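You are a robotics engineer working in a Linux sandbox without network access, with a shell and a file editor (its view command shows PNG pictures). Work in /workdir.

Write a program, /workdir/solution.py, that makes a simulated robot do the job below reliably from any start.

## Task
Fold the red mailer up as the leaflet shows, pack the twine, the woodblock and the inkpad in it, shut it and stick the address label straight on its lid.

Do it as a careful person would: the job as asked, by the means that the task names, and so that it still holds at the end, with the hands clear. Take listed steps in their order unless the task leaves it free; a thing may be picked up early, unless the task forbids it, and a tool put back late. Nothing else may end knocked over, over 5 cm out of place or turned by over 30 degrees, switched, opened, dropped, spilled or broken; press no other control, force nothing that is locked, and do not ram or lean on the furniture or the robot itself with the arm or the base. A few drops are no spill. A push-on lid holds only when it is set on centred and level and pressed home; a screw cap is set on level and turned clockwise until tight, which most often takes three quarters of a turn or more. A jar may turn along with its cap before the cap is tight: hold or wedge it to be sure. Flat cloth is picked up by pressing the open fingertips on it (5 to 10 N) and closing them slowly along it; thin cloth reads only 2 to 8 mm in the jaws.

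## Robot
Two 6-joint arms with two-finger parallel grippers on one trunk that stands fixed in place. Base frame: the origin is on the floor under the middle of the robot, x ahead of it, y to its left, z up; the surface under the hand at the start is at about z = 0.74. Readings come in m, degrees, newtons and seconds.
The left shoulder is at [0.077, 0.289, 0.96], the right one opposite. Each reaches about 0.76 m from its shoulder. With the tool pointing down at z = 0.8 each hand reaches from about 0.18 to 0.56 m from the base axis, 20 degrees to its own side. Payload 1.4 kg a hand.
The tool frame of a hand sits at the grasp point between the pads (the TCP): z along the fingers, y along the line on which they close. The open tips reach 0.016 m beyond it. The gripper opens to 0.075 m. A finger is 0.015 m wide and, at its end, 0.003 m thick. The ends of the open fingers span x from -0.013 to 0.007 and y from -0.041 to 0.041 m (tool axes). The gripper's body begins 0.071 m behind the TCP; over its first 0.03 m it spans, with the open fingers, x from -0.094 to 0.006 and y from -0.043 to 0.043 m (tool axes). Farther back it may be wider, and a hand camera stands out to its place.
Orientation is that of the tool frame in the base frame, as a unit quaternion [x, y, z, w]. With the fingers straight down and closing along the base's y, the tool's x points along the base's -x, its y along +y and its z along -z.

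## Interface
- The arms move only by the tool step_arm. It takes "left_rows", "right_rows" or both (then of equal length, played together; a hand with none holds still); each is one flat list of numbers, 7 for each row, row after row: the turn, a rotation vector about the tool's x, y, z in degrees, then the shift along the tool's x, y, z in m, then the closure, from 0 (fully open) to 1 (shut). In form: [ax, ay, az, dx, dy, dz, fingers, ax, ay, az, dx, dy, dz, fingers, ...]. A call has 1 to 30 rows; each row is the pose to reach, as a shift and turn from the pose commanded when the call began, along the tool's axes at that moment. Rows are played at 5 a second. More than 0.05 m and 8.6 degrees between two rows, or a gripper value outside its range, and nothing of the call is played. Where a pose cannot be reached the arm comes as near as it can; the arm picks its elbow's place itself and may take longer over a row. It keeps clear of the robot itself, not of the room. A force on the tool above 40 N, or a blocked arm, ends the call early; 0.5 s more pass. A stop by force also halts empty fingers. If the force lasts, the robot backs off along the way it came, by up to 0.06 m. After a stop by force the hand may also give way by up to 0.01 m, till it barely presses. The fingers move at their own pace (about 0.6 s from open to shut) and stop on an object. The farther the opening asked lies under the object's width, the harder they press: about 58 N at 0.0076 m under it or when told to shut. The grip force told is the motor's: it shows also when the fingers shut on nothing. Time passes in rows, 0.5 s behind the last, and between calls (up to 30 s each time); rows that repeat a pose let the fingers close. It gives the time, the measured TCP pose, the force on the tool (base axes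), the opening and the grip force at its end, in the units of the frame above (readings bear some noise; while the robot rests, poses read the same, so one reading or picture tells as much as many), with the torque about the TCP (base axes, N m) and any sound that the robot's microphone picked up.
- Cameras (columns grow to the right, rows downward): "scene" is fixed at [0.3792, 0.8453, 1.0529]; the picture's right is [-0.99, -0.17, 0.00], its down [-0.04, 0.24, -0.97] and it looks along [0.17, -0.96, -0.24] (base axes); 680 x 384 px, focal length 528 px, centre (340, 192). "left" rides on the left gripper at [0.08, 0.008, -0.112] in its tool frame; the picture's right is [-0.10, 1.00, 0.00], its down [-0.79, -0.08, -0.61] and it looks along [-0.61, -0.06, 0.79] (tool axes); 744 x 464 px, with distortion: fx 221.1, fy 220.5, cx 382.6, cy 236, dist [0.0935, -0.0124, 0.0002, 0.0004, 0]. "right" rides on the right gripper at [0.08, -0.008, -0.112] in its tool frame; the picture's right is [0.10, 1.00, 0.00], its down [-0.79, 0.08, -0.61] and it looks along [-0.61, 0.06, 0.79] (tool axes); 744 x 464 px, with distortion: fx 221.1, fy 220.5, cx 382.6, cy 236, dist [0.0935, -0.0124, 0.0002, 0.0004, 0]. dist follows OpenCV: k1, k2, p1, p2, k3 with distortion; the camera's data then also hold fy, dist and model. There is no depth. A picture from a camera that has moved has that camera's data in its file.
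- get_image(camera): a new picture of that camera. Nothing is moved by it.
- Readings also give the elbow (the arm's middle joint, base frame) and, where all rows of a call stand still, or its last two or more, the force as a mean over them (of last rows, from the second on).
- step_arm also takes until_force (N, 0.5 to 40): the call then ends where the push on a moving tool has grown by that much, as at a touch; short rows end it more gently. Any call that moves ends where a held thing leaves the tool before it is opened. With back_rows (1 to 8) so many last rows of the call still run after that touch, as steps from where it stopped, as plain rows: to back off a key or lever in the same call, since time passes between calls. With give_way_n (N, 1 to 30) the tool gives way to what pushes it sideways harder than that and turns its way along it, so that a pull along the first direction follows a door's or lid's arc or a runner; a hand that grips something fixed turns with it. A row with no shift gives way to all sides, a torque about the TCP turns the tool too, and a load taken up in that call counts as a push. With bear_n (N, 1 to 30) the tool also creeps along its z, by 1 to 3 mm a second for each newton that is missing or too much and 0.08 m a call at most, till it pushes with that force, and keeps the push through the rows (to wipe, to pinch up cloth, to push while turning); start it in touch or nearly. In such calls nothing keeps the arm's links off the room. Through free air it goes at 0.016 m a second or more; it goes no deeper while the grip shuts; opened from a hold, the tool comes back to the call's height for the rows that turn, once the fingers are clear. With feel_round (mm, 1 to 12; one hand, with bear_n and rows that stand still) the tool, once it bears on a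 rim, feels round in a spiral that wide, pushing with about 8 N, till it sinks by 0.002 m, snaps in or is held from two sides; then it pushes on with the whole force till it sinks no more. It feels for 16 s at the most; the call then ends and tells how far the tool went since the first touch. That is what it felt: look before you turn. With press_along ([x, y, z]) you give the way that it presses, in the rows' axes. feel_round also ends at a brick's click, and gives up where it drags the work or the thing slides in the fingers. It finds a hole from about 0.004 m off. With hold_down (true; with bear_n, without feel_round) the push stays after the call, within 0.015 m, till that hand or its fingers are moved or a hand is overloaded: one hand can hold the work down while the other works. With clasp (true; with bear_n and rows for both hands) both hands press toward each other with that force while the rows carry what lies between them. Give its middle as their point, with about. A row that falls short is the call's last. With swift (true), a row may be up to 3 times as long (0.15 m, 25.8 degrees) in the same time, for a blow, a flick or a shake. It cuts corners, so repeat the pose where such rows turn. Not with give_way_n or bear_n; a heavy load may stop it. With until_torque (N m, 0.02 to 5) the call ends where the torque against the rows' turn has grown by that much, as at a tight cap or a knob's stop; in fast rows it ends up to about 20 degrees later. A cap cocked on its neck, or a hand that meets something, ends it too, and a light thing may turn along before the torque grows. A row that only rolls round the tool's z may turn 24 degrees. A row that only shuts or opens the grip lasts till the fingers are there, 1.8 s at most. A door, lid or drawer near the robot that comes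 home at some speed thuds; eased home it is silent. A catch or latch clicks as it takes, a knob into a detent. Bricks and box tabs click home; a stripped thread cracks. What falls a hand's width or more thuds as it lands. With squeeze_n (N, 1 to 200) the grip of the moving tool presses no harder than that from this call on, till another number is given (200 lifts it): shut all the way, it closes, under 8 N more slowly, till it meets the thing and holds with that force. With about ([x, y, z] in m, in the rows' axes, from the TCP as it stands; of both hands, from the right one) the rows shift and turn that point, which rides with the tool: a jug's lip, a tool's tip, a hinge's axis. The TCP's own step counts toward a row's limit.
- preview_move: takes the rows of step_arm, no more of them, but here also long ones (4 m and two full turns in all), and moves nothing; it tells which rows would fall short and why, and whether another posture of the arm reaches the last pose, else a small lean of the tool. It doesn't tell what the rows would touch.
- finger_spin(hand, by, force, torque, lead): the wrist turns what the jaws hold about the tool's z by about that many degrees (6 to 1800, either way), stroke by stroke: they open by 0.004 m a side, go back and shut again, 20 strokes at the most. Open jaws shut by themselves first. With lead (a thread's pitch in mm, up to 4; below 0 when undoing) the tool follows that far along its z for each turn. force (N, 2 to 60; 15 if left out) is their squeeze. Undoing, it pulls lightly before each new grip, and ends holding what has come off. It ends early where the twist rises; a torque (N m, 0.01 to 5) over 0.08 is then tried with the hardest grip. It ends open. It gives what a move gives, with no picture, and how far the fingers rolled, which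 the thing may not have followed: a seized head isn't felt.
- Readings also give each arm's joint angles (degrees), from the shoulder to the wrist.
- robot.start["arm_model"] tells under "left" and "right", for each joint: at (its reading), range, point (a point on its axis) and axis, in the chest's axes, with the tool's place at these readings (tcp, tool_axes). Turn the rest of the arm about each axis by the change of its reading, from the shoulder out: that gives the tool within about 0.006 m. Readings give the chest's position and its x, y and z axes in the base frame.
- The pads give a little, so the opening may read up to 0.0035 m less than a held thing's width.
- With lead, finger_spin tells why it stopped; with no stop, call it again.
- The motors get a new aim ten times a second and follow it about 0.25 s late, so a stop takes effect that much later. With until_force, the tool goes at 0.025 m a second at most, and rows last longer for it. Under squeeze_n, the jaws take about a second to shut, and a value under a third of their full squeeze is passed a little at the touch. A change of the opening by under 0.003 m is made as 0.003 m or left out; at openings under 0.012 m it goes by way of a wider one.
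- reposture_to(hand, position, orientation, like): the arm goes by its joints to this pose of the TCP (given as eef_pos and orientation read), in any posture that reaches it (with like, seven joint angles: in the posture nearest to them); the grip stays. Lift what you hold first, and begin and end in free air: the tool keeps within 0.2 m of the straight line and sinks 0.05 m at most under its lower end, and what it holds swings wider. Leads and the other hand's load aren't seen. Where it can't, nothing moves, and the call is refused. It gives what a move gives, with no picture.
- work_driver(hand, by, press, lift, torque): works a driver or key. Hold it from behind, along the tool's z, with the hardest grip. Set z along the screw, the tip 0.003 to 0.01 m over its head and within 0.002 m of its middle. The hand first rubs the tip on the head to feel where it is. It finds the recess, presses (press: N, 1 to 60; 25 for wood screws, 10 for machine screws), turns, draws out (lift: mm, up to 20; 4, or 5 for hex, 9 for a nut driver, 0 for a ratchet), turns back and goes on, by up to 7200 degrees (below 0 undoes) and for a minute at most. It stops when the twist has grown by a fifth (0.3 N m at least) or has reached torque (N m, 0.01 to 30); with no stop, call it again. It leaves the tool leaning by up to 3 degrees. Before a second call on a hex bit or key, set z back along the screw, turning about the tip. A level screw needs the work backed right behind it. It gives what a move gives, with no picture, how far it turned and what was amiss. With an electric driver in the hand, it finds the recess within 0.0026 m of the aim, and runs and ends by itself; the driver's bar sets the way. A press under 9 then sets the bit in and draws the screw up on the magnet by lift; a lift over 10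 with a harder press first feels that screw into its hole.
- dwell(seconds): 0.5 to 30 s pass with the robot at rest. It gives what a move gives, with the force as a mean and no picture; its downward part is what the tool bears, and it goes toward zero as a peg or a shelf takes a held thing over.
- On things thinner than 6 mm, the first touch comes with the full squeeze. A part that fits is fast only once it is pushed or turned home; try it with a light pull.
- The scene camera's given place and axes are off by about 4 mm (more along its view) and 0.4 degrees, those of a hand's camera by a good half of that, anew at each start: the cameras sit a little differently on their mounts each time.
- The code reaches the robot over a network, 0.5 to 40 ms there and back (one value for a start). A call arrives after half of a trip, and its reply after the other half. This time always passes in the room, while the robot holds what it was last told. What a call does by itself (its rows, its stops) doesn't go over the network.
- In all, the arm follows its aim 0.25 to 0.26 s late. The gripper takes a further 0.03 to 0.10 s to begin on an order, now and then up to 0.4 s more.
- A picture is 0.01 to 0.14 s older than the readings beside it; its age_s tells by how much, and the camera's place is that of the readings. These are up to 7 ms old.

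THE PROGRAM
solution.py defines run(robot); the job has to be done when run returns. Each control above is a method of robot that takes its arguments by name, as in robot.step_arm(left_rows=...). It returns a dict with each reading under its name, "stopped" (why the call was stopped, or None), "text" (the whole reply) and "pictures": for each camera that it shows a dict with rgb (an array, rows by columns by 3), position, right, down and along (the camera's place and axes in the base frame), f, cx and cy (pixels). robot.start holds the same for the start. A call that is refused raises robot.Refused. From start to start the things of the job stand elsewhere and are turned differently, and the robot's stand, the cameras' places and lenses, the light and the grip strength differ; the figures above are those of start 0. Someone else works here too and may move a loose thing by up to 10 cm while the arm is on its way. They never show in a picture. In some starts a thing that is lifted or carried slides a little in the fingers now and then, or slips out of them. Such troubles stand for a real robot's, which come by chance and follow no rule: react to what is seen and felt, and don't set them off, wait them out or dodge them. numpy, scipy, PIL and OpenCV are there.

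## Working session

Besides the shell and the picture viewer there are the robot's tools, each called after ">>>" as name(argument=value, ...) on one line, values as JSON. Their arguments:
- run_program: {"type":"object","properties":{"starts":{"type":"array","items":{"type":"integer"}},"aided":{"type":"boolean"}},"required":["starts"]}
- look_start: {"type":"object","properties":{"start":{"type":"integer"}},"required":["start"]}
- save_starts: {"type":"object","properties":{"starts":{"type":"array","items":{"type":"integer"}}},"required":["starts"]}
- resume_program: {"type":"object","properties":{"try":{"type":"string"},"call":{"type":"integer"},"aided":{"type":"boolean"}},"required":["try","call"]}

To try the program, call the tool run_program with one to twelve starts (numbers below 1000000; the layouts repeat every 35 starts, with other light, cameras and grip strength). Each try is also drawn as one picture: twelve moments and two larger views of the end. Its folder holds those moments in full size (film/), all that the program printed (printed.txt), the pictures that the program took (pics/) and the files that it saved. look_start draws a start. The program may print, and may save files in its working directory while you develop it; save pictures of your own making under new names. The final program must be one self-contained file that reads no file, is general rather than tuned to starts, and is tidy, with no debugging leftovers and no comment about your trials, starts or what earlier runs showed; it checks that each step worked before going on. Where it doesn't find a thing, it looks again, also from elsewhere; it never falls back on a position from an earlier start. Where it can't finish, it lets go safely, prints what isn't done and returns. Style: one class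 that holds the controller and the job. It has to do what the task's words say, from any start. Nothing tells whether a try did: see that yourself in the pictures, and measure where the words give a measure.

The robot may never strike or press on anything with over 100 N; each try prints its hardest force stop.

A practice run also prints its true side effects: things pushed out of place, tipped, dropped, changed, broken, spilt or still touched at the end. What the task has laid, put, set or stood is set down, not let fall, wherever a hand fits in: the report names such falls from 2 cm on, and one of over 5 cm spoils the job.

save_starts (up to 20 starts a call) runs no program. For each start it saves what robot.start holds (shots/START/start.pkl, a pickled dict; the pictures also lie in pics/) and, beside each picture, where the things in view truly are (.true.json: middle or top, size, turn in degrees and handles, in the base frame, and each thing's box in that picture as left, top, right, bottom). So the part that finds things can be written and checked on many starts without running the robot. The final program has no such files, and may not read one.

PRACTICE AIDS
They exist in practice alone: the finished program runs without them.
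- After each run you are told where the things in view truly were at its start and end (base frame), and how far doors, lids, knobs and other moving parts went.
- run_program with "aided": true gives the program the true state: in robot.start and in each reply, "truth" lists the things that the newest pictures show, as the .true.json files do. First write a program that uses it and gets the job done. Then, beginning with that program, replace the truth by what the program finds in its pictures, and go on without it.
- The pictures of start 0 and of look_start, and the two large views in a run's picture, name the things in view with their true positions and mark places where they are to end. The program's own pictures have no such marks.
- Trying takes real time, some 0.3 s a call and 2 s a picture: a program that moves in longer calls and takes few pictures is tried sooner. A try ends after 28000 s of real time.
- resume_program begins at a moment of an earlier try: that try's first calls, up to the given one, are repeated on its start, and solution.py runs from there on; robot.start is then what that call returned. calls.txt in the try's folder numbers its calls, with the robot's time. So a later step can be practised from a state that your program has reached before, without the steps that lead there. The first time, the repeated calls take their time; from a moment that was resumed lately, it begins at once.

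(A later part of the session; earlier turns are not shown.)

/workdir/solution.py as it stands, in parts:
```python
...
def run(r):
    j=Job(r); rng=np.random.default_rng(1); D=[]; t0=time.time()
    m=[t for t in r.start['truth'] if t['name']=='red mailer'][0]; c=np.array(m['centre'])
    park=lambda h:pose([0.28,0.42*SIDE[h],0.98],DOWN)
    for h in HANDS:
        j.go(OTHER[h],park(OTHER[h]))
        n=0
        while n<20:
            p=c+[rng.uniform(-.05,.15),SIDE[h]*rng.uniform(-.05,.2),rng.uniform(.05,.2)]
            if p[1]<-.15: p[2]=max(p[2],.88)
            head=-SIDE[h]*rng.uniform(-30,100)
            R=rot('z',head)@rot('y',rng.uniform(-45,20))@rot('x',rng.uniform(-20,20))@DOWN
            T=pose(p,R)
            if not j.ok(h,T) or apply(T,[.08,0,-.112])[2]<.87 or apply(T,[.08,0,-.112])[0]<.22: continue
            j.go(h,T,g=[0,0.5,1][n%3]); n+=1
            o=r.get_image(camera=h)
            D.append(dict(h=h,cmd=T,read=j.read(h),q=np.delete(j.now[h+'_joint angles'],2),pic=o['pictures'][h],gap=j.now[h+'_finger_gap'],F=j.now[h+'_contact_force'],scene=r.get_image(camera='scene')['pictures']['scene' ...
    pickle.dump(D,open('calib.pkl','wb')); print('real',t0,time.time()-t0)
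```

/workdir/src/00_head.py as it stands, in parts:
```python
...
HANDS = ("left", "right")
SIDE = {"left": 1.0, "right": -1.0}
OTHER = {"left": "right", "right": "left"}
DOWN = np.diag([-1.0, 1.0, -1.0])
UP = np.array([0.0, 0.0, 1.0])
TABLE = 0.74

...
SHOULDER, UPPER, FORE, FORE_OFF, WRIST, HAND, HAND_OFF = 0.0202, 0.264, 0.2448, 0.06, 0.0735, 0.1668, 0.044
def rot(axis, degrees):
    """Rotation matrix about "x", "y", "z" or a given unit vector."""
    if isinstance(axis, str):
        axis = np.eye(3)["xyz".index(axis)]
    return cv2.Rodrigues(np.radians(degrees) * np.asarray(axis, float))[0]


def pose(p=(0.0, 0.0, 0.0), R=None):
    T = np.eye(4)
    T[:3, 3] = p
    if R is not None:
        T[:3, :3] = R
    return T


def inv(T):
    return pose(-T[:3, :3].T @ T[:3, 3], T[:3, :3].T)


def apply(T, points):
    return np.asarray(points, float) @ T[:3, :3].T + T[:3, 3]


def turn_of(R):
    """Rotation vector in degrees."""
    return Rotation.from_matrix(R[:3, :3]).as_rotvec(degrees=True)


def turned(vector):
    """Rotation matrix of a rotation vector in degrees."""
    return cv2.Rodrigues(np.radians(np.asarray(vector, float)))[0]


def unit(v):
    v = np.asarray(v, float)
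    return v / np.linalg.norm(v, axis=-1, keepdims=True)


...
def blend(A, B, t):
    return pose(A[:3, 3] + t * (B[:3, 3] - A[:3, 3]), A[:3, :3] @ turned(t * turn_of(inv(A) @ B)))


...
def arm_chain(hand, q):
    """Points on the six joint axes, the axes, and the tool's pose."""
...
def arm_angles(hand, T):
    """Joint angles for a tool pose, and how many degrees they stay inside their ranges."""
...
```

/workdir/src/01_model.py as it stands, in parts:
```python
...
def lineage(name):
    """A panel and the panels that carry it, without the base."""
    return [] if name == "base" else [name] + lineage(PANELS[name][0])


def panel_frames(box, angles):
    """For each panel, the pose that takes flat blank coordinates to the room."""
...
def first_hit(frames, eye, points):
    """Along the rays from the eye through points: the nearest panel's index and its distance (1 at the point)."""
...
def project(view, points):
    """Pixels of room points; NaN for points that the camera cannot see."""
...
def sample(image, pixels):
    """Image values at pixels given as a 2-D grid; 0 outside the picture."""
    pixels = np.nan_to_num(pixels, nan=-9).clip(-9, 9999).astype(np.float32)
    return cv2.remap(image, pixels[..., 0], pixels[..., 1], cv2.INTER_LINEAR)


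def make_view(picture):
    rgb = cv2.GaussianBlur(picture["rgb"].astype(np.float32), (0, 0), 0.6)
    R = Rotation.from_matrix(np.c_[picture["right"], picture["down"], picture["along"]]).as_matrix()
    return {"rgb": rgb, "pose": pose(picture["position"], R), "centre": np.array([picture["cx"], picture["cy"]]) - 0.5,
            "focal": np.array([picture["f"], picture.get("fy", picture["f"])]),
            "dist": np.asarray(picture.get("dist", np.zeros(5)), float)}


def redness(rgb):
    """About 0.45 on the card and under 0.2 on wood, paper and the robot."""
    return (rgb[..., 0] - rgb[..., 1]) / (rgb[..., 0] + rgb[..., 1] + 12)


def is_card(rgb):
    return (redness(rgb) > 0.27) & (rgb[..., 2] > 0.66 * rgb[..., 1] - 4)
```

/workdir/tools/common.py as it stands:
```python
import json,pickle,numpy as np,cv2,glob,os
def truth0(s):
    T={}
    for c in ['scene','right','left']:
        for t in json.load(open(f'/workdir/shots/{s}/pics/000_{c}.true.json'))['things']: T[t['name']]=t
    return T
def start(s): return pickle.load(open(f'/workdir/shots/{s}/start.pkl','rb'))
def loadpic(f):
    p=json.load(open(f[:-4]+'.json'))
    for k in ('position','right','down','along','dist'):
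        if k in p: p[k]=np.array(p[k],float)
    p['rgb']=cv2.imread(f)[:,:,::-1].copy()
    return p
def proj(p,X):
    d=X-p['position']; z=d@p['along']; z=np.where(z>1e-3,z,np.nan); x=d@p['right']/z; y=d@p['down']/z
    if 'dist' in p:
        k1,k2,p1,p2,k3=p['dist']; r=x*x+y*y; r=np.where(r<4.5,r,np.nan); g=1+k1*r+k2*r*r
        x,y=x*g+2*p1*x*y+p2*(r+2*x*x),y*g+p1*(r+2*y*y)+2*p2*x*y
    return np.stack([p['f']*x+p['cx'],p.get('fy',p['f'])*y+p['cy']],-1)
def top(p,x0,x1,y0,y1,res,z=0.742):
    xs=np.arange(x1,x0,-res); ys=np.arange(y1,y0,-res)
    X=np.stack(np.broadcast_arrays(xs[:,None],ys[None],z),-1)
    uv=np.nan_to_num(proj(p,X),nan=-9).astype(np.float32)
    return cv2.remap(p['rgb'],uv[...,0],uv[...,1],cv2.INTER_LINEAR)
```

```bash
cd /workdir; cat > src/02_state.py <<'E'
# The estimate: errors of each arm, of the scene camera, the mailer's pose and its creases (degrees and mm).
# An arm has joint offsets, camera turn and shift, base turn and shift, shoulder length and joint sag.
ARM_SPREAD = np.array([1, 1, 1, 3, 3, 3] + [0.25] * 3 + [2.5] * 3 + [0.4, 0.6, 0.01] + [9, 4, 4] + [2] + [0.05, 0.1, 0.2])
ARM_USUAL = np.array([0] * 12 + [0, -0.8, 0] + [0] * 4 + [0.05, 0.05, 0.42])
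PART = {"left": slice(0, 22), "right": slice(22, 44), "scene": slice(44, 50), "box": slice(50, 56)}
CREASE_AT = {name: 56 + i for i, name in enumerate(CREASES)}
LINK_MASS = np.array([1.3, 0.9, 0.45, 0.4, 0.7])


def camera_mount(hand):
    s = SIDE[hand]
    axes = np.array([[-0.0975 * s, 0.9952, 0], [-0.787, -0.0771 * s, -0.6121], [-0.6092, -0.0597 * s, 0.7908]])
    return pose([0.0795, 0.0078 * s, -0.112], Rotation.from_matrix(axes.T).as_matrix())


def true_tool(hand, errors, q):
    """Where the tool really is when the motors read the angles q."""
    points, axes, T = arm_chain(hand, q)
    centres = np.r_[(points[1:5] + points[2:6]) / 2, [apply(T, [-HAND_OFF, 0, -0.09])]]
    q = q + errors[:6]
    for j in (1, 2, 3):
        lever = LINK_MASS[j - 1:] @ (centres[j - 1:] - points[j])
        q[j] += errors[18 + j] * 9.81 * (lever[0] * axes[j, 1] - lever[1] * axes[j, 0])
    shift = (errors[15:18] + errors[18] * unit(points[1] - points[0])) / 1000
    return pose(points[0] + shift, turned(errors[12:15])) @ pose(-points[0]) @ arm_chain(hand, q)[2]


class Trouble(Exception):
    """A step of the job could not be done."""


E
cat > src/10_core.py <<'E'
class Job:
    def __init__(self, robot):
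        self.robot = robot
        self.now = robot.start
        self.cmd = {hand: self.read(hand) for hand in HANDS}
        self.gap = dict.fromkeys(HANDS, OPEN)
        self.x = np.r_[ARM_USUAL, ARM_USUAL, np.zeros(12 + len(CREASES))]
        self.cov = np.diag(np.r_[ARM_SPREAD, ARM_SPREAD, [0.4] * 3, [4, 4, 8], [0.1] * (6 + len(CREASES))] ** 2)

    # ------------------------------------------------------------------ moving

    def read(self, hand):
        return pose(self.now[f"{hand}_eef_pos"], Rotation.from_quat(self.now[f"{hand}_orientation"]).as_matrix())

    def real(self, hand, reading):
        """The fingertips' real pose for a tool pose as the motors have it."""
        return true_tool(hand, self.x[PART[hand]], arm_angles(hand, reading)[0]) @ pose(TIP)

    def as_read(self, hand, tip):
        """The tool pose that the motors must have for the fingertips to be at a real pose."""
        reading = tip @ pose(-TIP)
        for _ in range(3):
            q = arm_angles(hand, reading)[0]
            reading = tip @ pose(-TIP) @ inv(true_tool(hand, self.x[PART[hand]], q)) @ arm_chain(hand, q)[2]
        return reading

    def tip(self, hand):
        return self.real(hand, self.read(hand))

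    def aim(self, hand):
        return self.real(hand, self.cmd[hand])

    def margin(self, hand, tip):
        return arm_angles(hand, self.as_read(hand, tip))[1]

    def rows_to(self, hand, stations, speed):
        """Rows (motor pose, gap) through stations: fingertip poses, or (pose, gap) pairs."""
        rows, last, gap = [], self.cmd[hand], self.gap[hand]
        for station in stations:
            tip, new_gap = station if isinstance(station, tuple) else (station, gap)
            goal = last if tip is None else self.as_read(hand, tip)
            step = inv(last) @ goal
            count = int(max(np.linalg.norm(step[:3, 3]) * 5 / speed, np.linalg.norm(turn_of(step)) / 8.3)) + 1
            rows += [(blend(last, goal, t), gap + t * (new_gap - gap)) for t in np.arange(1, count + 1) / count]
            last, gap = goal, new_gap
        if min(arm_angles(hand, T)[1] for T, _ in rows) < min(0.5, arm_angles(hand, self.cmd[hand])[1] - 0.2):
            raise Trouble(f"the {hand} arm cannot reach that far")
        return rows

    def play(self, paths, speed=0.24, **options):
        """Move hands through their stations together. Returns whether all of it was played."""
        rows = {hand: self.rows_to(hand, stations, speed) for hand, stations in paths.items()}
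        length = max(map(len, rows.values()))
        for first in range(0, length, 30):
            flat, begin, piece = {}, dict(self.cmd), {}
            for hand, own in rows.items():
                piece[hand] = [own[min(i, len(own) - 1)] for i in range(first, min(first + 30, length))]
                steps = [(inv(begin[hand]) @ T, gap) for T, gap in piece[hand]]
                flat[f"{hand}_rows"] = [float(v) for D, gap in steps
                                        for v in (*turn_of(D), *D[:3, 3], np.clip(1 - gap / OPEN, 0, 1))]
            self.now = self.robot.step_arm(**flat, **options)
            for hand in rows:
                self.cmd[hand], self.gap[hand] = piece[hand][-1]
            if self.now["stopped"] or "out of reach" in self.now["text"]:
                for hand in rows:
                    self.cmd[hand] = self.stopped_at(hand, [begin[hand]] + [T for T, _ in piece[hand]])
                return False
        return True

    def stopped_at(self, hand, poses):
        """The commanded pose after a call that ended early: on the rows' line, as far as the tool got."""
        here = self.read(hand)
        line = [blend(a, b, t) for a, b in zip(poses, poses[1:]) for t in np.linspace(0, 1, 41)]
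        misses = [np.linalg.norm(T[:3, 3] - here[:3, 3]) + 0.02 * np.linalg.norm(T[:3, :3] - here[:3, :3]) for T in line]
        return line[int(np.argmin(misses))] if min(misses) < 0.008 else here

    def move(self, hand, *stations, **options):
        return self.play({hand: stations}, **options)

    def fingers(self, hand, gap, **options):
        self.move(hand, (None, gap), None, **options)

    # ------------------------------------------------------------------ seeing

    def view(self, camera, picture=None):
        view = make_view(picture or self.robot.get_image(camera=camera)["pictures"][camera])
        view.update(camera=camera, given=view["pose"])
        if camera in HANDS:
            view["q"] = arm_angles(camera, self.read(camera))[0]
            view["gap"] = self.now[f"{camera}_finger_gap"]
        view["pose"] = self.camera_pose(view, self.x)
        return view

    @staticmethod
    def camera_pose(view, x):
        e = x[PART[view["camera"]]]
        if view["camera"] == "scene":
            return view["given"] @ pose(e[3:] / 1000, turned(e[:3]))
        mount = camera_mount(view["camera"]) @ pose(e[9:12] / 1000, turned(e[6:9]))
        return true_tool(view["camera"], e, view["q"]) @ mount

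    def box(self, x=None):
        """The mailer's frame: the middle of its base, halfway through the card."""
        e = (self.x if x is None else x)[PART["box"]]
        return pose(e[3:] / 1000, turned([e[0], e[1], 0]) @ rot("z", e[2]))

    def angles(self, x=None):
        return dict(zip(CREASES, (self.x if x is None else x)[56:]))

    def forget(self, index, spread, value=None):
        self.cov[index, :] = self.cov[:, index] = 0
        self.cov[index, index] = spread ** 2
        if value is not None:
            self.x[index] = value

    def expect(self, crease, angle, spread):
        self.forget(CREASE_AT[crease], spread, angle)

    def box_moved(self, mm, degrees, place=None):
        """Widen the doubt about where the mailer lies, around a new place (x, y, yaw) if one is given."""
        if place is not None:
            self.x[PART["box"]] = 0, 0, place[2], 1000 * place[0], 1000 * place[1], 1000 * (TABLE + CARD / 2)
        for index, spread in zip(range(50, 56), (0.05, 0.05, degrees, mm, mm, 0.1)):
            self.forget(index, spread)

    def find_edges(self, view, frames, reach):
        """Match the model's outline with the picture. Gives samples, their room points, found pixels, normals."""
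        eye = view["pose"][:3, 3]
        T = np.array([frames[name] for name in EDGE_PANEL])
        middle = np.einsum("nij,nj->ni", T[:, :3, :3], EDGE_POINT) + T[:, :3, 3]
        out, face = np.einsum("nij,nj->ni", T[:, :3, :3], EDGE_NORMAL), T[:, :3, 2]
        along = np.cross(face, out)
        aside = unit(np.cross(along, middle - eye))
        aside *= np.sign((aside * out).sum(1))[:, None]
        points = middle + face * CARD / 2 * np.sign((aside * face).sum(1))[:, None]
        pixel = np.linalg.norm(points - eye, axis=1)[:, None] / view["focal"][0]
        free = (first_hit(frames, eye, points + aside * pixel * np.array([0.7, 3.5])[:, None, None])[0] < 0).all(0)
        at = project(view, points)
        tangent = unit(project(view, points + 0.001 * along) - at)
        normal = np.c_[tangent[:, 1], -tangent[:, 0]]
        normal *= np.sign(((project(view, points + 0.001 * aside) - at) * normal).sum(1))[:, None]
        steps = np.arange(-reach - 3, reach + 3.01, 0.5)
        strip = sample(view["rgb"], at[:, None] + steps[:, None] * normal[:, None])
        other = (redness(strip) < 0.22) & (strip[..., 1] > 75)
        level = strip[..., 1] - 0.5 * strip[..., 0]
        rise = (level[:, 7:-5] - level[:, 5:-7]) * (is_card(strip)[:, :-12] & other[:, 12:])
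        best, each = rise.argmax(1), np.arange(len(at))
        good = free & (rise[each, best] > 3) & (best > 0) & (best < rise.shape[1] - 1)
        slopes = np.diff(level)[each[:, None], best[:, None] + np.arange(3, 9)].clip(0) + 1e-6
        shift = steps[best + 6] + 0.5 * (slopes @ np.arange(-2.5, 3)) / slopes.sum(1)
        return np.flatnonzero(good), points[good], (at + shift[:, None] * normal)[good], normal[good]

    def edge_equations(self, view, x, reach):
        """Misses of the model's outline in a picture (pixels), and how they change with the estimate."""
        view["pose"] = camera = self.camera_pose(view, x)
        frames = panel_frames(self.box(x), self.angles(x))
        found, points, pixels, normals = self.find_edges(view, frames, reach)
        at = project(view, points)
        slope = np.stack([((project(view, points + 1e-4 * d) - at) * normals).sum(1) / 1e-4 for d in np.eye(3)], 1)
        J = np.zeros((len(found), len(x)))
        part = PART[view["camera"]]
        for k in range(part.start, part.stop):
            nudged = self.camera_pose(view, x + 0.01 * (np.arange(len(x)) == k))
            J[:, k] = ((apply(camera @ inv(nudged), points) - points) * slope).sum(1) / 0.01
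        J[:, 50:53] = np.radians(np.cross(points - frames["base"][:3, 3], slope))
        J[:, 53:56] = slope / 1000
        for name in CREASES:
            _, hinge, axis, _ = PANELS[name]
            carried = np.isin(EDGE_PANEL[found], [n for n in CREASES if name in lineage(n)])
            swing = np.cross(frames[name][:3, :3] @ axis, points - apply(frames[name], hinge))
            J[:, CREASE_AT[name]] = carried * np.radians((swing * slope).sum(1))
        trust = np.where(EDGE_CUT[found], 1.0, 0.5)
        return np.nan_to_num(((pixels - at) * normals).sum(1) * trust), np.nan_to_num(J * trust[:, None])

    def fit(self, views, reach=12):
        """Update the estimate with pictures of the mailer. Returns how many edge points agree with it."""
        prior, x = np.linalg.inv(self.cov), self.x.copy()
        for span in [r for r in (32, 32, 20, 12, 12, 7, 4, 3, 3) if r <= reach]:
            misses, J = map(np.concatenate, zip(*(self.edge_equations(view, x, span) for view in views)))
            scale = max(0.6, span / 5)
            weights = 1 / (scale ** 2 + misses ** 2) / 4
            information = prior + J.T @ (weights[:, None] * J)
            x += np.linalg.solve(information, J.T @ (weights * misses) + prior @ (self.x - x))
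        self.x, self.cov = x, np.linalg.inv(information)
        for view in views:
            view["pose"] = self.camera_pose(view, x)
        return int((np.abs(misses) < 1).sum())

    def look(self, *cameras, reach=12):
        views = [self.view(camera) for camera in cameras]
        self.fit(views, reach)
        return views

E
cat >> src/00_head.py <<'E'
def hand_axes(heading, lean=0.0, tilt=0.0):
    """Tool orientation. The gripper's bulge faces the heading; lean swings the fingertips toward the heading,
    tilt swings them to its left."""
    return rot("z", heading) @ rot("x", tilt) @ rot("y", -lean) @ DOWN


E
sed -i 's/^TABLE = 0.74$/TABLE = 0.74\nOPEN = 0.075\nTIP = np.array([0.0, 0.0, 0.016])/' src/00_head.py
cat > src/80_dev.py <<'E'
import pickle, base64, time, traceback
np.set_printoptions(precision=1, suppress=True, linewidth=220)
TRUE_NAME={'front':'front wall','back':'back wall','lid':'lid','tuck':'tuck flap'}
for _s in ('left','right'):
    TRUE_NAME.update({f'{_s} {a}':f'{_s} {b}' for a,b in {'front ear':'front ear','back ear':'back ear','outer':'outer wall','top':'wall top','inner':'inner wall','wing':'lid wing'}.items()})
SHORT={n:(n if ' ' not in n else n[0].upper()+n.split(' ',1)[1].replace('front ear','fe').replace('back ear','be')) for n in TRUE_NAME}
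def draw_model(view, frames, sc=1):
    im=np.ascontiguousarray(view['rgb'].clip(0,255).astype(np.uint8)[:,:,::-1])
    if sc!=1: im=cv2.resize(im,None,fx=sc,fy=sc,interpolation=cv2.INTER_CUBIC)
    P=np.array([apply(frames[n],p) for n,p in zip(EDGE_PANEL,EDGE_POINT)])
    vis=first_hit(frames,view['pose'][:3,3],P)[1]>0.97
    for u in project(view,P[vis]):
        if np.isfinite(u).all() and abs(u).max()<3000: cv2.circle(im,tuple((((u+.5)*sc-.5)*16).astype(int)),12,(255,255,0),-1,cv2.LINE_AA,4)
    return im
class Dev(Job):
    n=0; verbose=False; calls0=0
    def truth(self,o=None):
        T={t['name']:t for t in (o or self.now).get('truth',[])}
        return T
    def snap(self,tag,*cams):
        ang={};m=None;views=[]
        for c in cams or ('scene',):
            o=self.robot.get_image(camera=c);T=self.truth(o);v=self.view(c,o['pictures'][c]);views.append(v)
            ang.update({n:T['red mailer '+t]['now'] for n,t in TRUE_NAME.items() if 'red mailer '+t in T}); m=T.get('red mailer',m)
            self.n+=1; cv2.imwrite(f's{self.n:03d}_{tag}_{c}.jpg',o['pictures'][c]['rgb'][:,:,::-1],[1,93])
        self.say(tag,ang,m); return views
    def true_angles(self):
        T=self.truth(); return {n:T['red mailer '+t]['now'] for n,t in TRUE_NAME.items() if 'red mailer '+t in T}
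    def say(self,tag,ang=None,m=None,hands=()):
        if ang is None: ang=self.true_angles(); m=self.truth().get('red mailer')
        s=' '.join('%s %.0f'%(SHORT[n],a) for n,a in ang.items() if abs(a)>.6)
        hs=''.join(' | %s %s F%s g%.1f'%(h[0],1000*(inv(self.box())@self.tip(h))[:3,3],np.array(self.now[h+'_contact_force'])@self.box()[:3,:3],1000*self.now[h+'_finger_gap']) for h in hands)
        print('[%.0f]'%self.now['time_s'],tag,':',s,'| box',m and (*m['centre'],m['yaw'],m['tilt']),hs)
    def play(self,paths,*a,**k):
        r=super().play(paths,*a,**k)
        extra=[l for l in self.now['text'].split('\n') if not l.startswith(('left_','right_','chest','time_s')) and 'joints allow' not in l]
        if extra: print('   !![%.0f]'%self.now['time_s'],' / '.join(extra)[:260])
        return r
    def save(self,tag):
        d={k:v for k,v in self.__dict__.items() if k not in('robot','now')}
        self.now=self.robot.dwell(seconds=0.5)
        pickle.dump((self.now['time_s'],d),open(f'ck_{tag}.pkl','wb')); print('CHECKPOINT',tag,self.now['time_s'])
    def load(self):
        t=self.now['time_s']; hit=[d for tt,d in pickle.loads(base64.b64decode(SAVED)) if abs(tt-t)<.35]
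        self.__dict__.update(hit[0])
def run(robot):
    j=Dev(robot); t0=time.time()
    if robot.start['time_s']>0.5: j.load()
    try: experiment(j)
    except Exception: print(traceback.format_exc()[-900:])
    print('real %.0f'%(time.time()-t0))
    sys.stdout=_out; open('log.txt','w').write(_log.getvalue()); print(_log.getvalue()[-TAIL:])
import sys,io
_out=sys.stdout;_log=sys.stdout=io.StringIO(); TAIL=300
E
cat > build.py <<'E'
#!/usr/bin/env python3
"""build.py exp/x.py [checkpoint.pkl ...]  -> dev solution.py ;  build.py final -> final solution.py"""
import sys,glob,pickle,base64,os
final=sys.argv[1]=='final'
fs=[f for f in sorted(glob.glob('/workdir/src/*.py')) if not os.path.basename(f).startswith('8' if final else '9')]
s=''.join(open(f).read() for f in fs)
if not final:
    cks=[pickle.load(open(f,'rb')) for f in sys.argv[2:]]
    s+='\nSAVED=%r\n'%base64.b64encode(pickle.dumps(cks))+open(sys.argv[1]).read()
    for f,(t,_) in zip(sys.argv[2:],cks):
        L=[l.split() for l in open(os.path.dirname(f)+'/calls.txt')]
        print('resume',os.path.dirname(f),[l[0] for l in L if len(l)>3 and l[3]=='dwell' and abs(float(l[1])-t)<.16])
compile(s,'s','exec'); open('/workdir/solution.py','w').write(s)
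E
chmod +x build.py
cat > exp/e1.py <<'E'
def park(h): return pose([0.27,0.36*SIDE[h],0.93],hand_axes(-40*SIDE[h]))
def calib(j):
    m=j.truth()['red mailer']; j.box_moved(10,3,(*m['centre'][:2],m['yaw']))
    print(j.fit([j.view(c,p) for c,p in j.robot.start['pictures'].items()],32))
    c=j.box()[:3,3]
    for h in HANDS:
        s=SIDE[h]
        j.move(OTHER[h],park(OTHER[h]))
        for dx,dy,z,head,lean,tilt in [(0,.1,.12,-60,10,0),(.08,.2,.09,-100,5,-15),(-.02,.16,.09,-80,40,10),(.1,.05,.05,-40,35,0),(.05,0,.05,0,10,-20),(-.05,0,.04,-45,-10,0),(0,.02,.04,-110,15,25),(-.06,.12,.09,-10,0,20)]:
            T=pose(c+[dx,s*dy,z],hand_axes(s*head,lean,s*tilt))
            j.move(h,T,None); a=j.tip(h); n=j.fit([j.view(h)],20)
            print(h,n,1000*(j.tip(h)-a)[:3,3])
        print(j.x[PART[h]])
    print(j.x[44:56])
def experiment(j):
    calib(j)
    j.play({h:[park(h)] for h in HANDS}); j.save('cal')
    V=[]
    j.move('left',pose([.36,.10,.86],hand_axes(-90,52)))
    for head,gap in [(0,0),(45,0),(90,0),(90,OPEN),(-55,OPEN),(-55,0)]:
        j.move('right',(pose([.36,-.06,.88],hand_axes(head)),gap),None,None)
        v=j.snap('hand','left')[0]; V.append((v,j.tip('right'),gap))
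    j.move('right',park('right'))
    for head,gap in [(0,0),(-90,0),(-90,OPEN),(90,OPEN),(90,0)]:
        j.move('left',pose([.38,.4,.88],hand_axes(0))) if head!=90 and not gap or head==90 and gap else None
        j.move('left',(pose([.42,.5,.88],hand_axes(head)),gap),None,None)
        v=j.snap('hand','scene')[0]; V.append((v,j.tip('left'),gap))
    pickle.dump(V,open('hand.pkl','wb'))
E
./build.py exp/e1.py
```

```text
(no output)
```

>>> run_program(starts=[2], aided=true)

```text
start 2: the program ran to its end; ended at 83 s after 63 calls; force stops 0; side effects: none; picture: runs/006_start2/film.png
truly, at the start (base frame, m): red mailer middle [0.356, -0.052, 0.741], turned -87.0 degrees; twine middle [0.532, 0.299, 0.749], turned 71.0 degrees; red mailer inside top [0.36, -0.052, 0.743], turned -87.0 degrees; woodblock middle [0.648, 0.156, 0.749], turned -138.0 degrees; inkpad middle [0.417, 0.219, 0.749], turned -46.0 degrees; address label middle [0.485, -0.29, 0.815], turned -107.0 degrees; red mailer front wall middle [0.271, -0.056, 0.741], turned to 0.0 degrees (shut 90.0, open 0.0); red mailer right front ear middle [0.278, -0.166, 0.741], turned to -0.0 degrees (shut 90.0, open 0.0); red mailer right outer wall middle [0.362, -0.169, 0.741], turned to -0.0 degrees (shut 90.0, open 0.0); red mailer right wall top middle [0.364, -0.202, 0.741], turned to 0.0 degrees (shut 90.0, open 0.0); red mailer back wall middle [0.442, -0.048, 0.741], turned to -0.0 degrees (shut 90.0, open 0.0); red mailer right inner wall middle [0.365, -0.233, 0.741], turned to 0.0 degrees (shut 90.0, open 0.0); red mailer right back ear middle [0.446, -0.157, 0.741], turned to 0.0 degrees (shut 90.0, open 0.0); red mailer left front ear middle [0.267, 0.054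, 0.741], turned to -0.0 degrees (shut 90.0, open 0.0); red mailer left outer wall middle [0.351, 0.066, 0.741], turned to -0.0 degrees (shut 90.0, open 0.0); red mailer left inner wall middle [0.347, 0.13, 0.741], turned to 0.0 degrees (shut 90.0, open 0.0)
truly, at the end (base frame, m): red mailer middle [0.356, -0.052, 0.741], turned -87.0 degrees; twine middle [0.532, 0.299, 0.749], turned 71.0 degrees; red mailer inside top [0.36, -0.052, 0.743], turned -87.0 degrees; woodblock middle [0.648, 0.156, 0.749], turned -138.0 degrees; inkpad middle [0.417, 0.219, 0.749], turned -46.0 degrees; address label middle [0.485, -0.29, 0.815], turned -107.0 degrees; red mailer right inner wall middle [0.365, -0.233, 0.741], turned to 0.0 degrees (shut 90.0, open 0.0); red mailer right wall top middle [0.364, -0.202, 0.741], turned to 0.0 degrees (shut 90.0, open 0.0); red mailer right front ear middle [0.278, -0.166, 0.741], turned to -0.0 degrees (shut 90.0, open 0.0); red mailer right outer wall middle [0.362, -0.169, 0.741], turned to -0.0 degrees (shut 90.0, open 0.0); label feeder middle [0.526, -0.302, 0.777], turned -107.0 degrees; red mailer right back ear middle [0.446, -0.157, 0.741], turned to 0.0 degrees (shut 90.0, open 0.0); red mailer front wall middle [0.271, -0.056, 0.741], turned to 0.0 degrees (shut 90.0, open 0.0); folded red t-shirt middle [0.445, -0.645, 0.771], turned -89.0 degrees; folded red t-shirt middle [0.455, -0.64, 0.75], turned -91.0 degrees; red mailer right lid wing middle [0.531, -0.141, 0.741], turned to 0.0 degrees (shut 90.0, open 0.0)
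truly, parts that move: red mailer front wall turns from 90 (shut) to 0 (open) degrees: 0 at the start, 0 to 0 on the way, 0 at the end; red mailer right front ear turns from 90 (shut) to 0 (open) degrees: -0 at the start, -0 to -0 on the way, -0 at the end; red mailer right outer wall turns from 90 (shut) to 0 (open) degrees: -0 at the start, -0 to -0 on the way, -0 at the end; red mailer right wall top turns from 90 (shut) to 0 (open) degrees: 0 at the start, 0 to 0 on the way, 0 at the end; red mailer back wall turns from 90 (shut) to 0 (open) degrees: -0 at the start, -0 to -0 on the way, -0 at the end; red mailer right inner wall turns from 90 (shut) to 0 (open) degrees: 0 at the start, 0 to 0 on the way, 0 at the end; red mailer right back ear turns from 90 (shut) to 0 (open) degrees: 0 at the start, 0 to 0 on the way, 0 at the end; red mailer left front ear turns from 90 (shut) to 0 (open) degrees: -0 at the start, -0 to -0 on the way, -0 at the end
-0.052, 0.741, -87.0, 0) 
[70] hand :  | box (0.356, -0.052, 0.741, -87.0, 0) 
[74] hand :  | box (0.356, -0.052, 0.741, -87.0, 0) 
[76] hand :  | box (0.356, -0.052, 0.741, -87.0, 0) 
[82] hand :  | box (0.356, -0.052, 0.741, -87.0, 0) 
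[83] hand :  | box (0.356, -0.052, 0.741, -87.0, 0) 
real 171
```

```bash
cd /workdir; R=$(ls -dt runs/* | head -1); echo $R; cat $R/log.txt; ls $R
```

```text
runs/006_start2
709
left 197 [ 0.3  0.1 -0.5]
left 153 [-1.6  1.6  1. ]
left 239 [ 2.  -0.4 -3.2]
left 158 [0.1 0.3 1.7]
left 112 [-0.3 -0.6  0.1]
left 76 [-0.6 -0.9  0.4]
left 75 [-0.2 -0.2 -0.2]
left 112 [-0.4 -0.2 -0.5]
[ -0.5   0.7  -0.3  -3.1  -1.5  -1.1   0.1  -0.1  -0.2   1.1   2.9  -0.5   0.3  -1.1   0.  -11.8   0.1  -1.    0.9   0.    0.1   0.2]
right 197 [ 0.2  0.1 -0.5]
right 148 [0.3 0.8 1.2]
right 243 [ 1.3 -0.3 -1.7]
right 147 [ 1.1 -0.9 -0. ]
right 100 [-0.3  0.  -0.1]
right 130 [-0.8 -0.1  0.1]
right 102 [ 0.2 -0.  -0. ]
right 156 [ 0.3  0.1 -0.4]
[-0.6 -0.  -1.   1.5 -1.2  0.8 -0.1 -0.1 -0.1  0.3  0.8 -0.8 -0.2 -0.4 -0.   3.7 -1.1 -4.7 -0.4  0.   0.1  0.5]
[ -0.1   0.   -0.1  -1.6   2.8   0.8   0.    0.  -87.3 357.1 -52.3 741.5]
CHECKPOINT cal 45.4
[50] hand :  | box (0.356, -0.052, 0.741, -87.0, 0) 
[52] hand :  | box (0.356, -0.052, 0.741, -87.0, 0) 
[54] hand :  | box (0.356, -0.052, 0.741, -87.0, 0) 
[56] hand :  | box (0.356, -0.052, 0.741, -87.0, 0) 
[60] hand :  | box (0.356, -0.052, 0.741, -87.0, 0) 
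[62] hand :  | box (0.356, -0.052, 0.741, -87.0, 0) 
[70] hand :  | box (0.356, -0.052, 0.741, -87.0, 0) 
[74] hand :  | box (0.356, -0.052, 0.741, -87.0, 0) 
[76] hand :  | box (0.356, -0.052, 0.741, -87.0, 0) 
[82] hand :  | box (0.356, -0.052, 0.741, -87.0, 0) 
[83] hand :  | box (0.356, -0.052, 0.741, -87.0, 0) 
real 171
calls.txt
ck_cal.pkl
film
film.png
hand.pkl
log.txt
pics
printed.txt
s001_hand_left.jpg
s002_hand_left.jpg
s003_hand_left.jpg
s004_hand_left.jpg
s005_hand_left.jpg
s006_hand_left.jpg
s007_hand_scene.jpg
s008_hand_scene.jpg
s009_hand_scene.jpg
s010_hand_scene.jpg
s011_hand_scene.jpg
solution.py
```

```bash
cd /workdir; cat > tools/lib.py <<'E'
import sys,glob,os; sys.path.insert(0,'/workdir/tools')
from common import *
_src=''.join(open(f).read() for f in sorted(glob.glob('/workdir/src/*.py')) if not os.path.basename(f).startswith('9'))
open('/tmp/_lib_src.py','w').write(_src)
exec(compile(_src,'/tmp/_lib_src.py','exec')); sys.stdout=_out
E
python3 - <<'E'
import sys; sys.path.insert(0,'tools')
from lib import *
V=pickle.load(open('runs/006_start2/hand.pkl','rb'))
def rect(i,plane,off):
    v,T,g=V[i];T=T@pose(-TIP);res=1/3000
    a=np.arange(-.11,.11,res);z=np.arange(-.2,.03,res)
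    A,Z=np.meshgrid(a,z);O=np.full_like(A,off)
    im=sample(v['rgb'],project(v,apply(T,np.stack([A,O,Z] if plane=='x' else [O,A,Z],-1))))
    im=(255*(im/255).clip(0,1)**.55).astype(np.uint8)[:,:,::-1].copy()
    for x in np.arange(-.1,.101,.02): u=int((x+.11)/res);im[::5,u]=(0,255,0);cv2.putText(im,'%d'%round(x*1000),(u-12,12),0,.4,(255,0,0))
    for y in np.arange(-.18,.021,.02): u=int((y+.2)/res);im[u,::5]=(0,255,0);cv2.putText(im,'%d'%round(y*1000),(0,u),0,.4,(255,0,0))
    print(i,1000*apply(inv(T),v['pose'][:3,3]))
    return im
cv2.imwrite('view/a.jpg',np.vstack([np.hstack([rect(6,'x',0.003),rect(7,'y',0.003),rect(8,'y',0.003)]),np.hstack([rect(0,'x',0.003),rect(9,'y',-0.0),rect(10,'y',-0.0)])]))
E
```

```text
6 [ 149.5  345.1 -166.4]
7 [ 344.2 -148.6 -167.6]
8 [ 344.1 -148.8 -167.2]
0 [-11.  308.5  16.8]
9 [-343.5  152.4 -166.4]
10 [-343.4  150.8 -167.2]
```

View /workdir/view/a.jpg

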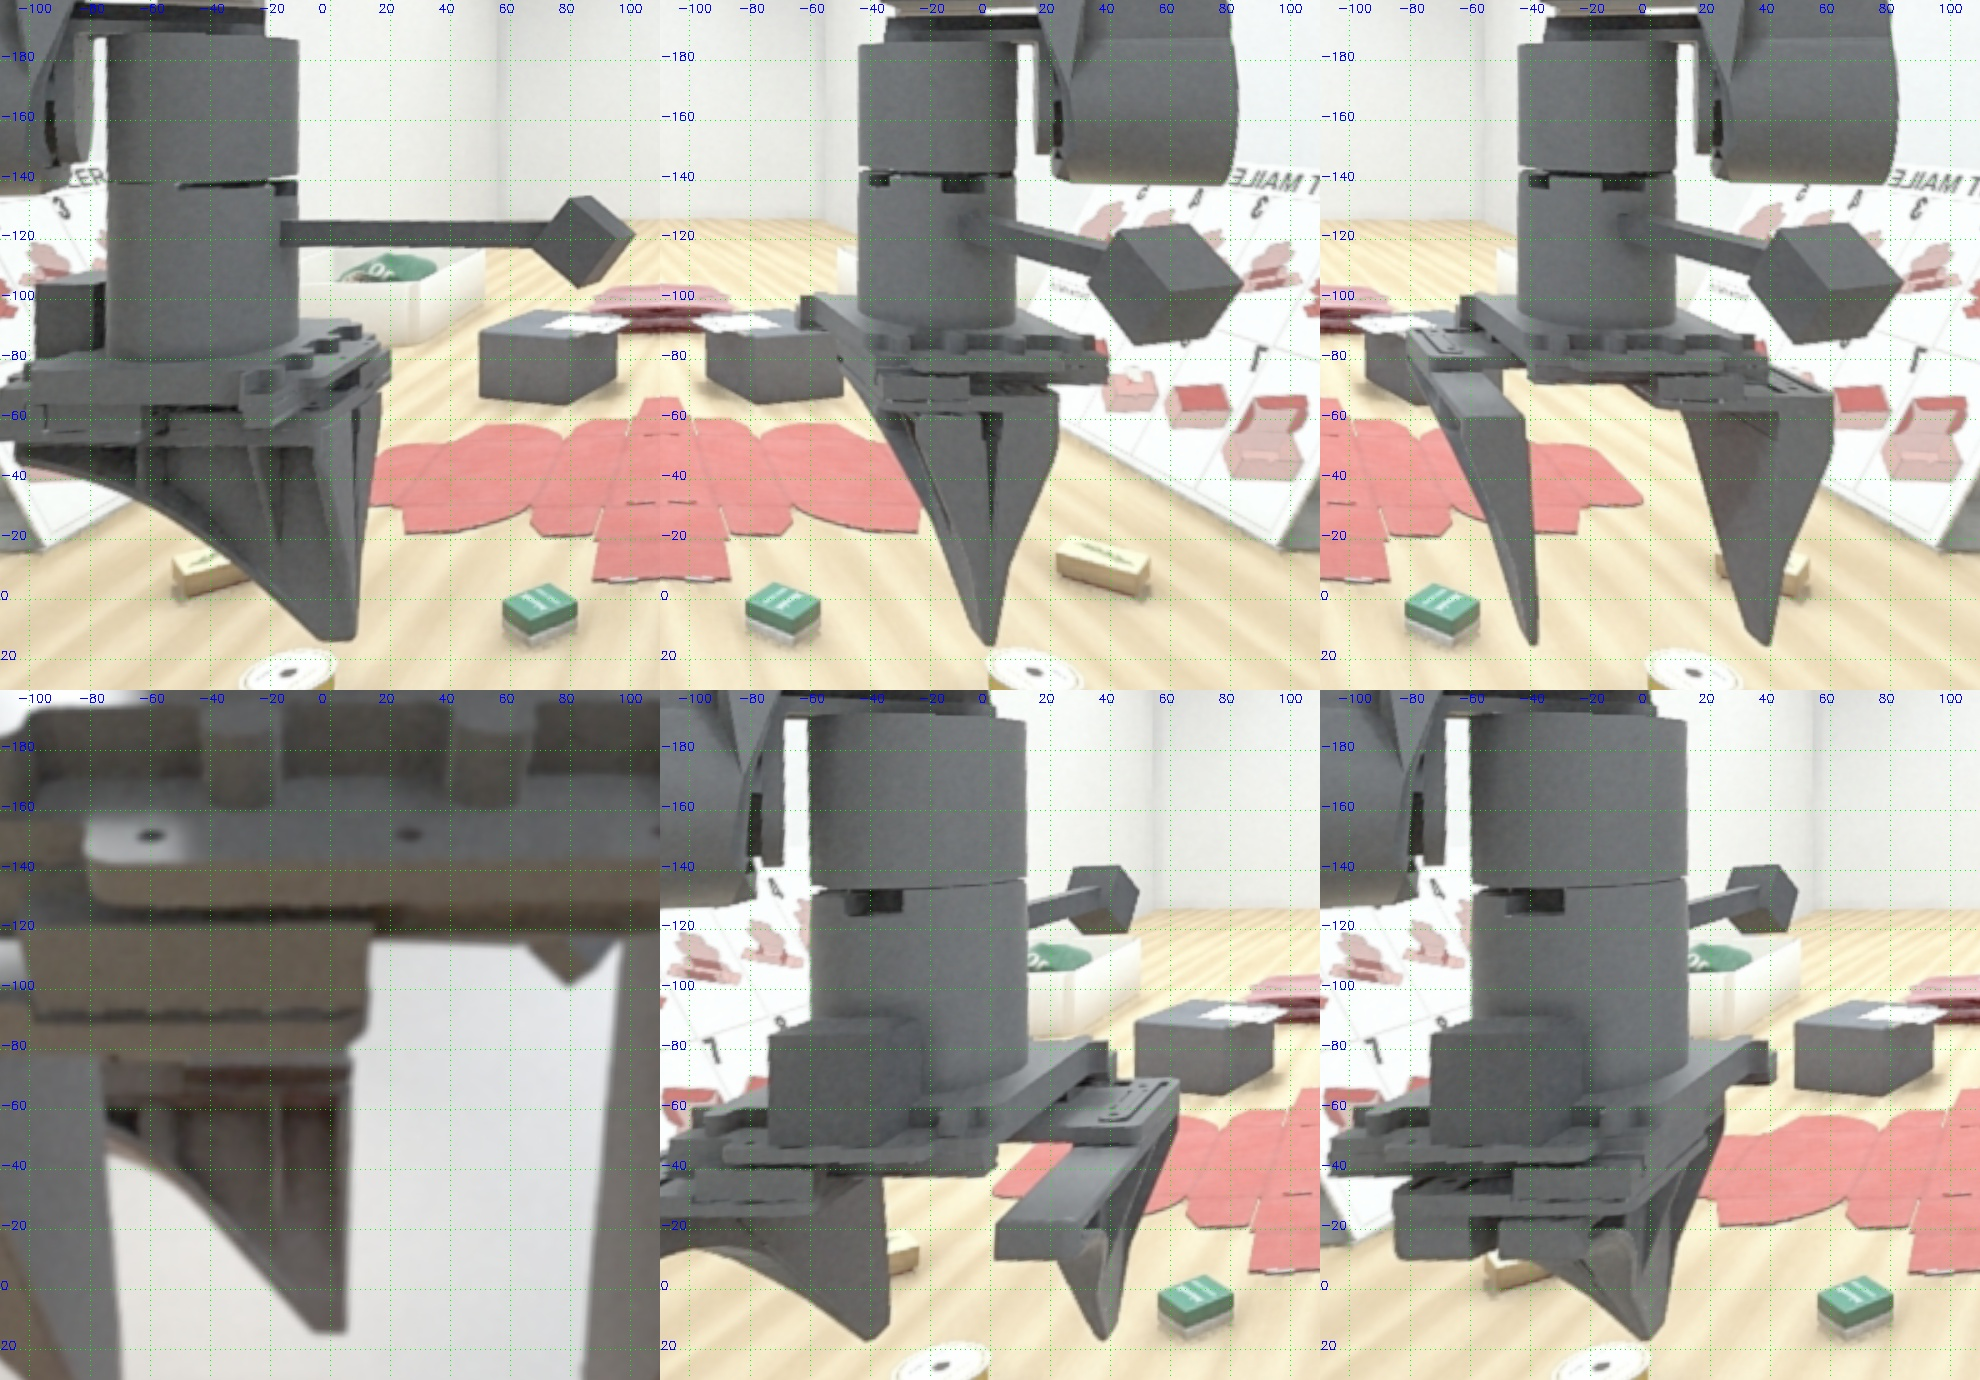

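```bash
cd /workdir; cat >> src/10_core.py <<'E'
    def at(self, point, heading, lean=0.0, tilt=0.0):
        """A fingertip pose from mailer coordinates in mm."""
        return self.box() @ pose(np.asarray(point, float) / 1000, hand_axes(heading, lean, tilt))

E
cat > exp/e2.py <<'E'
TAIL=60
def experiment(j):
    at=j.at
    j.play({'right':[(at([55,30,40],90,0,25),0)],'left':[(at([-45,-125,40],0,0,25),0)]})
    j.snap('a','right')
    for z in (8,5,3,1,-1,-3,-6,-9):
        j.move('right',at([55,30,z],90,0,25),None,None); j.say('z%d'%z,hands=['right'])
    for z in (5,3,1,0):
        j.move('left',at([-45,-122,z],0,0,25),None); j.say('z%d'%z,hands=['left'])
    for y,z in ((-117,0),(-114,0),(-111,0),(-110,5),(-109,12),(-105,20),(-95,20)):
        j.move('left',at([-45,y,z],0,0,25),None); j.say('y%d z%d'%(y,z),hands=['left'])
    j.snap('b','left','scene')
    for y,z in ((-95,20),(-75,25),(-61,30),(-45,30),(-25,25),(-15,15)):
        j.move('left',at([-45,y,z],0,0,25),None,speed=.06); j.say('push y%d'%y,hands=['left'])
        if y==-45: j.snap('c','left','scene')
        j.move('left',at([-45,-120,z],0,0,25),at([-45,-125,3],0,0,25),speed=.08); j.say('  back')
    j.now=j.robot.dwell(seconds=10); j.snap('d','left','scene')
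    j.save('front')
E
./build.py exp/e2.py runs/006_start2/ck_cal.pkl; cat > last.sh <<'E'
#!/bin/bash
cd /workdir; R=$(ls -d runs/* | sort | tail -1); rm -f L; ln -s $R L; echo $R; cat $R/log.txt | sed 's/  */ /g'
E
chmod +x last.sh
```

```text
resume runs/006_start2 ['36']
```

>>> resume_program(try="runs/006_start2", call=36, aided=true)

```text
start 2: the program ran to its end; ended at 97 s after 41 calls; force stops 1, the hardest at 48 N; side effects: kit box is still touched; picture: runs/007_start2/film.png
truly, at the start (base frame, m): red mailer middle [0.356, -0.052, 0.741], turned -87.0 degrees; twine middle [0.532, 0.299, 0.749], turned 71.0 degrees; red mailer inside top [0.36, -0.052, 0.743], turned -87.0 degrees; woodblock middle [0.648, 0.156, 0.749], turned -138.0 degrees; inkpad middle [0.417, 0.219, 0.749], turned -46.0 degrees; address label middle [0.485, -0.29, 0.815], turned -107.0 degrees; red mailer front wall middle [0.271, -0.056, 0.741], turned to 0.0 degrees (shut 90.0, open 0.0); red mailer right front ear middle [0.278, -0.166, 0.741], turned to -0.0 degrees (shut 90.0, open 0.0); red mailer right outer wall middle [0.362, -0.169, 0.741], turned to -0.0 degrees (shut 90.0, open 0.0); red mailer right wall top middle [0.364, -0.202, 0.741], turned to 0.0 degrees (shut 90.0, open 0.0); red mailer back wall middle [0.442, -0.048, 0.741], turned to -0.0 degrees (shut 90.0, open 0.0); red mailer right inner wall middle [0.365, -0.233, 0.741], turned to 0.0 degrees (shut 90.0, open 0.0); red mailer right back ear middle [0.446, -0.157, 0.741], turned to 0.0 degrees (shut 90.0, open 0.0); red mailer left front ear middle [0.267, 0.054, 0.741], turned to -0.0 degrees (shut 90.0, open 0.0); red mailer left outer wall middle [0.351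, 0.066, 0.741], turned to -0.0 degrees (shut 90.0, open 0.0); red mailer left inner wall middle [0.347, 0.13, 0.741], turned to 0.0 degrees (shut 90.0, open 0.0)
truly, at the end (base frame, m): red mailer middle [0.356, -0.051, 0.741], turned -87.0 degrees; twine middle [0.532, 0.299, 0.749], turned 71.0 degrees; red mailer inside top [0.36, -0.05, 0.743], turned -87.0 degrees; woodblock middle [0.648, 0.156, 0.749], turned -138.0 degrees; inkpad middle [0.417, 0.219, 0.749], turned -46.0 degrees; address label middle [0.485, -0.29, 0.815], turned -107.0 degrees; red mailer right outer wall middle [0.361, -0.168, 0.742], turned to 0.0 degrees (shut 90.0, open 0.0); red mailer front wall middle [0.271, -0.055, 0.742], turned to 0.0 degrees (shut 90.0, open 0.0); red mailer right back ear middle [0.445, -0.156, 0.742], turned to 0.0 degrees (shut 90.0, open 0.0); red mailer left front ear middle [0.266, 0.055, 0.742], turned to -0.0 degrees (shut 90.0, open 0.0); red mailer back wall middle [0.441, -0.047, 0.741], turned to 0.0 degrees (shut 90.0, open 0.0); red mailer right wall top middle [0.363, -0.2, 0.742], turned to -0.0 degrees (shut 90.0, open 0.0); red mailer right front ear middle [0.277, -0.164, 0.742], turned to 0.0 degrees (shut 90.0, open 0.0); red mailer right inner wall middle [0.365, -0.232, 0.742], turned to -0.0 degrees (shut 90.0, open 0.0); red mailer left outer wall middle [0.35, 0.067, 0.742], turned to 0.0 degrees (shut 90.0, open 0.0); red mailer right lid wing middle [0.531, -0.141, 0.741], turned to 0.0 degrees (shut 90.0, open 0.0)
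truly, parts that move: red mailer front wall turns from 90 (shut) to 0 (open) degrees: 0 at the start, 0 to 0 on the way, 0 at the end; red mailer right front ear turns from 90 (shut) to 0 (open) degrees: -0 at the start, -0 to -0 on the way, 0 at the end; red mailer right outer wall turns from 90 (shut) to 0 (open) degrees: -0 at the start, -0 to -0 on the way, 0 at the end; red mailer right wall top turns from 90 (shut) to 0 (open) degrees: 0 at the start, 0 to 0 on the way, -0 at the end; red mailer back wall turns from 90 (shut) to 0 (open) degrees: -0 at the start, -0 to -0 on the way, 0 at the end; red mailer right inner wall turns from 90 (shut) to 0 (open) degrees: 0 at the start, 0 to 0 on the way, -0 at the end; red mailer right back ear turns from 90 (shut) to 0 (open) degrees: 0 at the start, 0 to 0 on the way, 0 at the end; red mailer left front ear turns from 90 (shut) to 0 (open) degrees: -0 at the start, -0 to -0 on the way, -0 at the end
56, -0.051, 0.741, -87.0, 0) 
CHECKPOINT front 97.3
real 93
```

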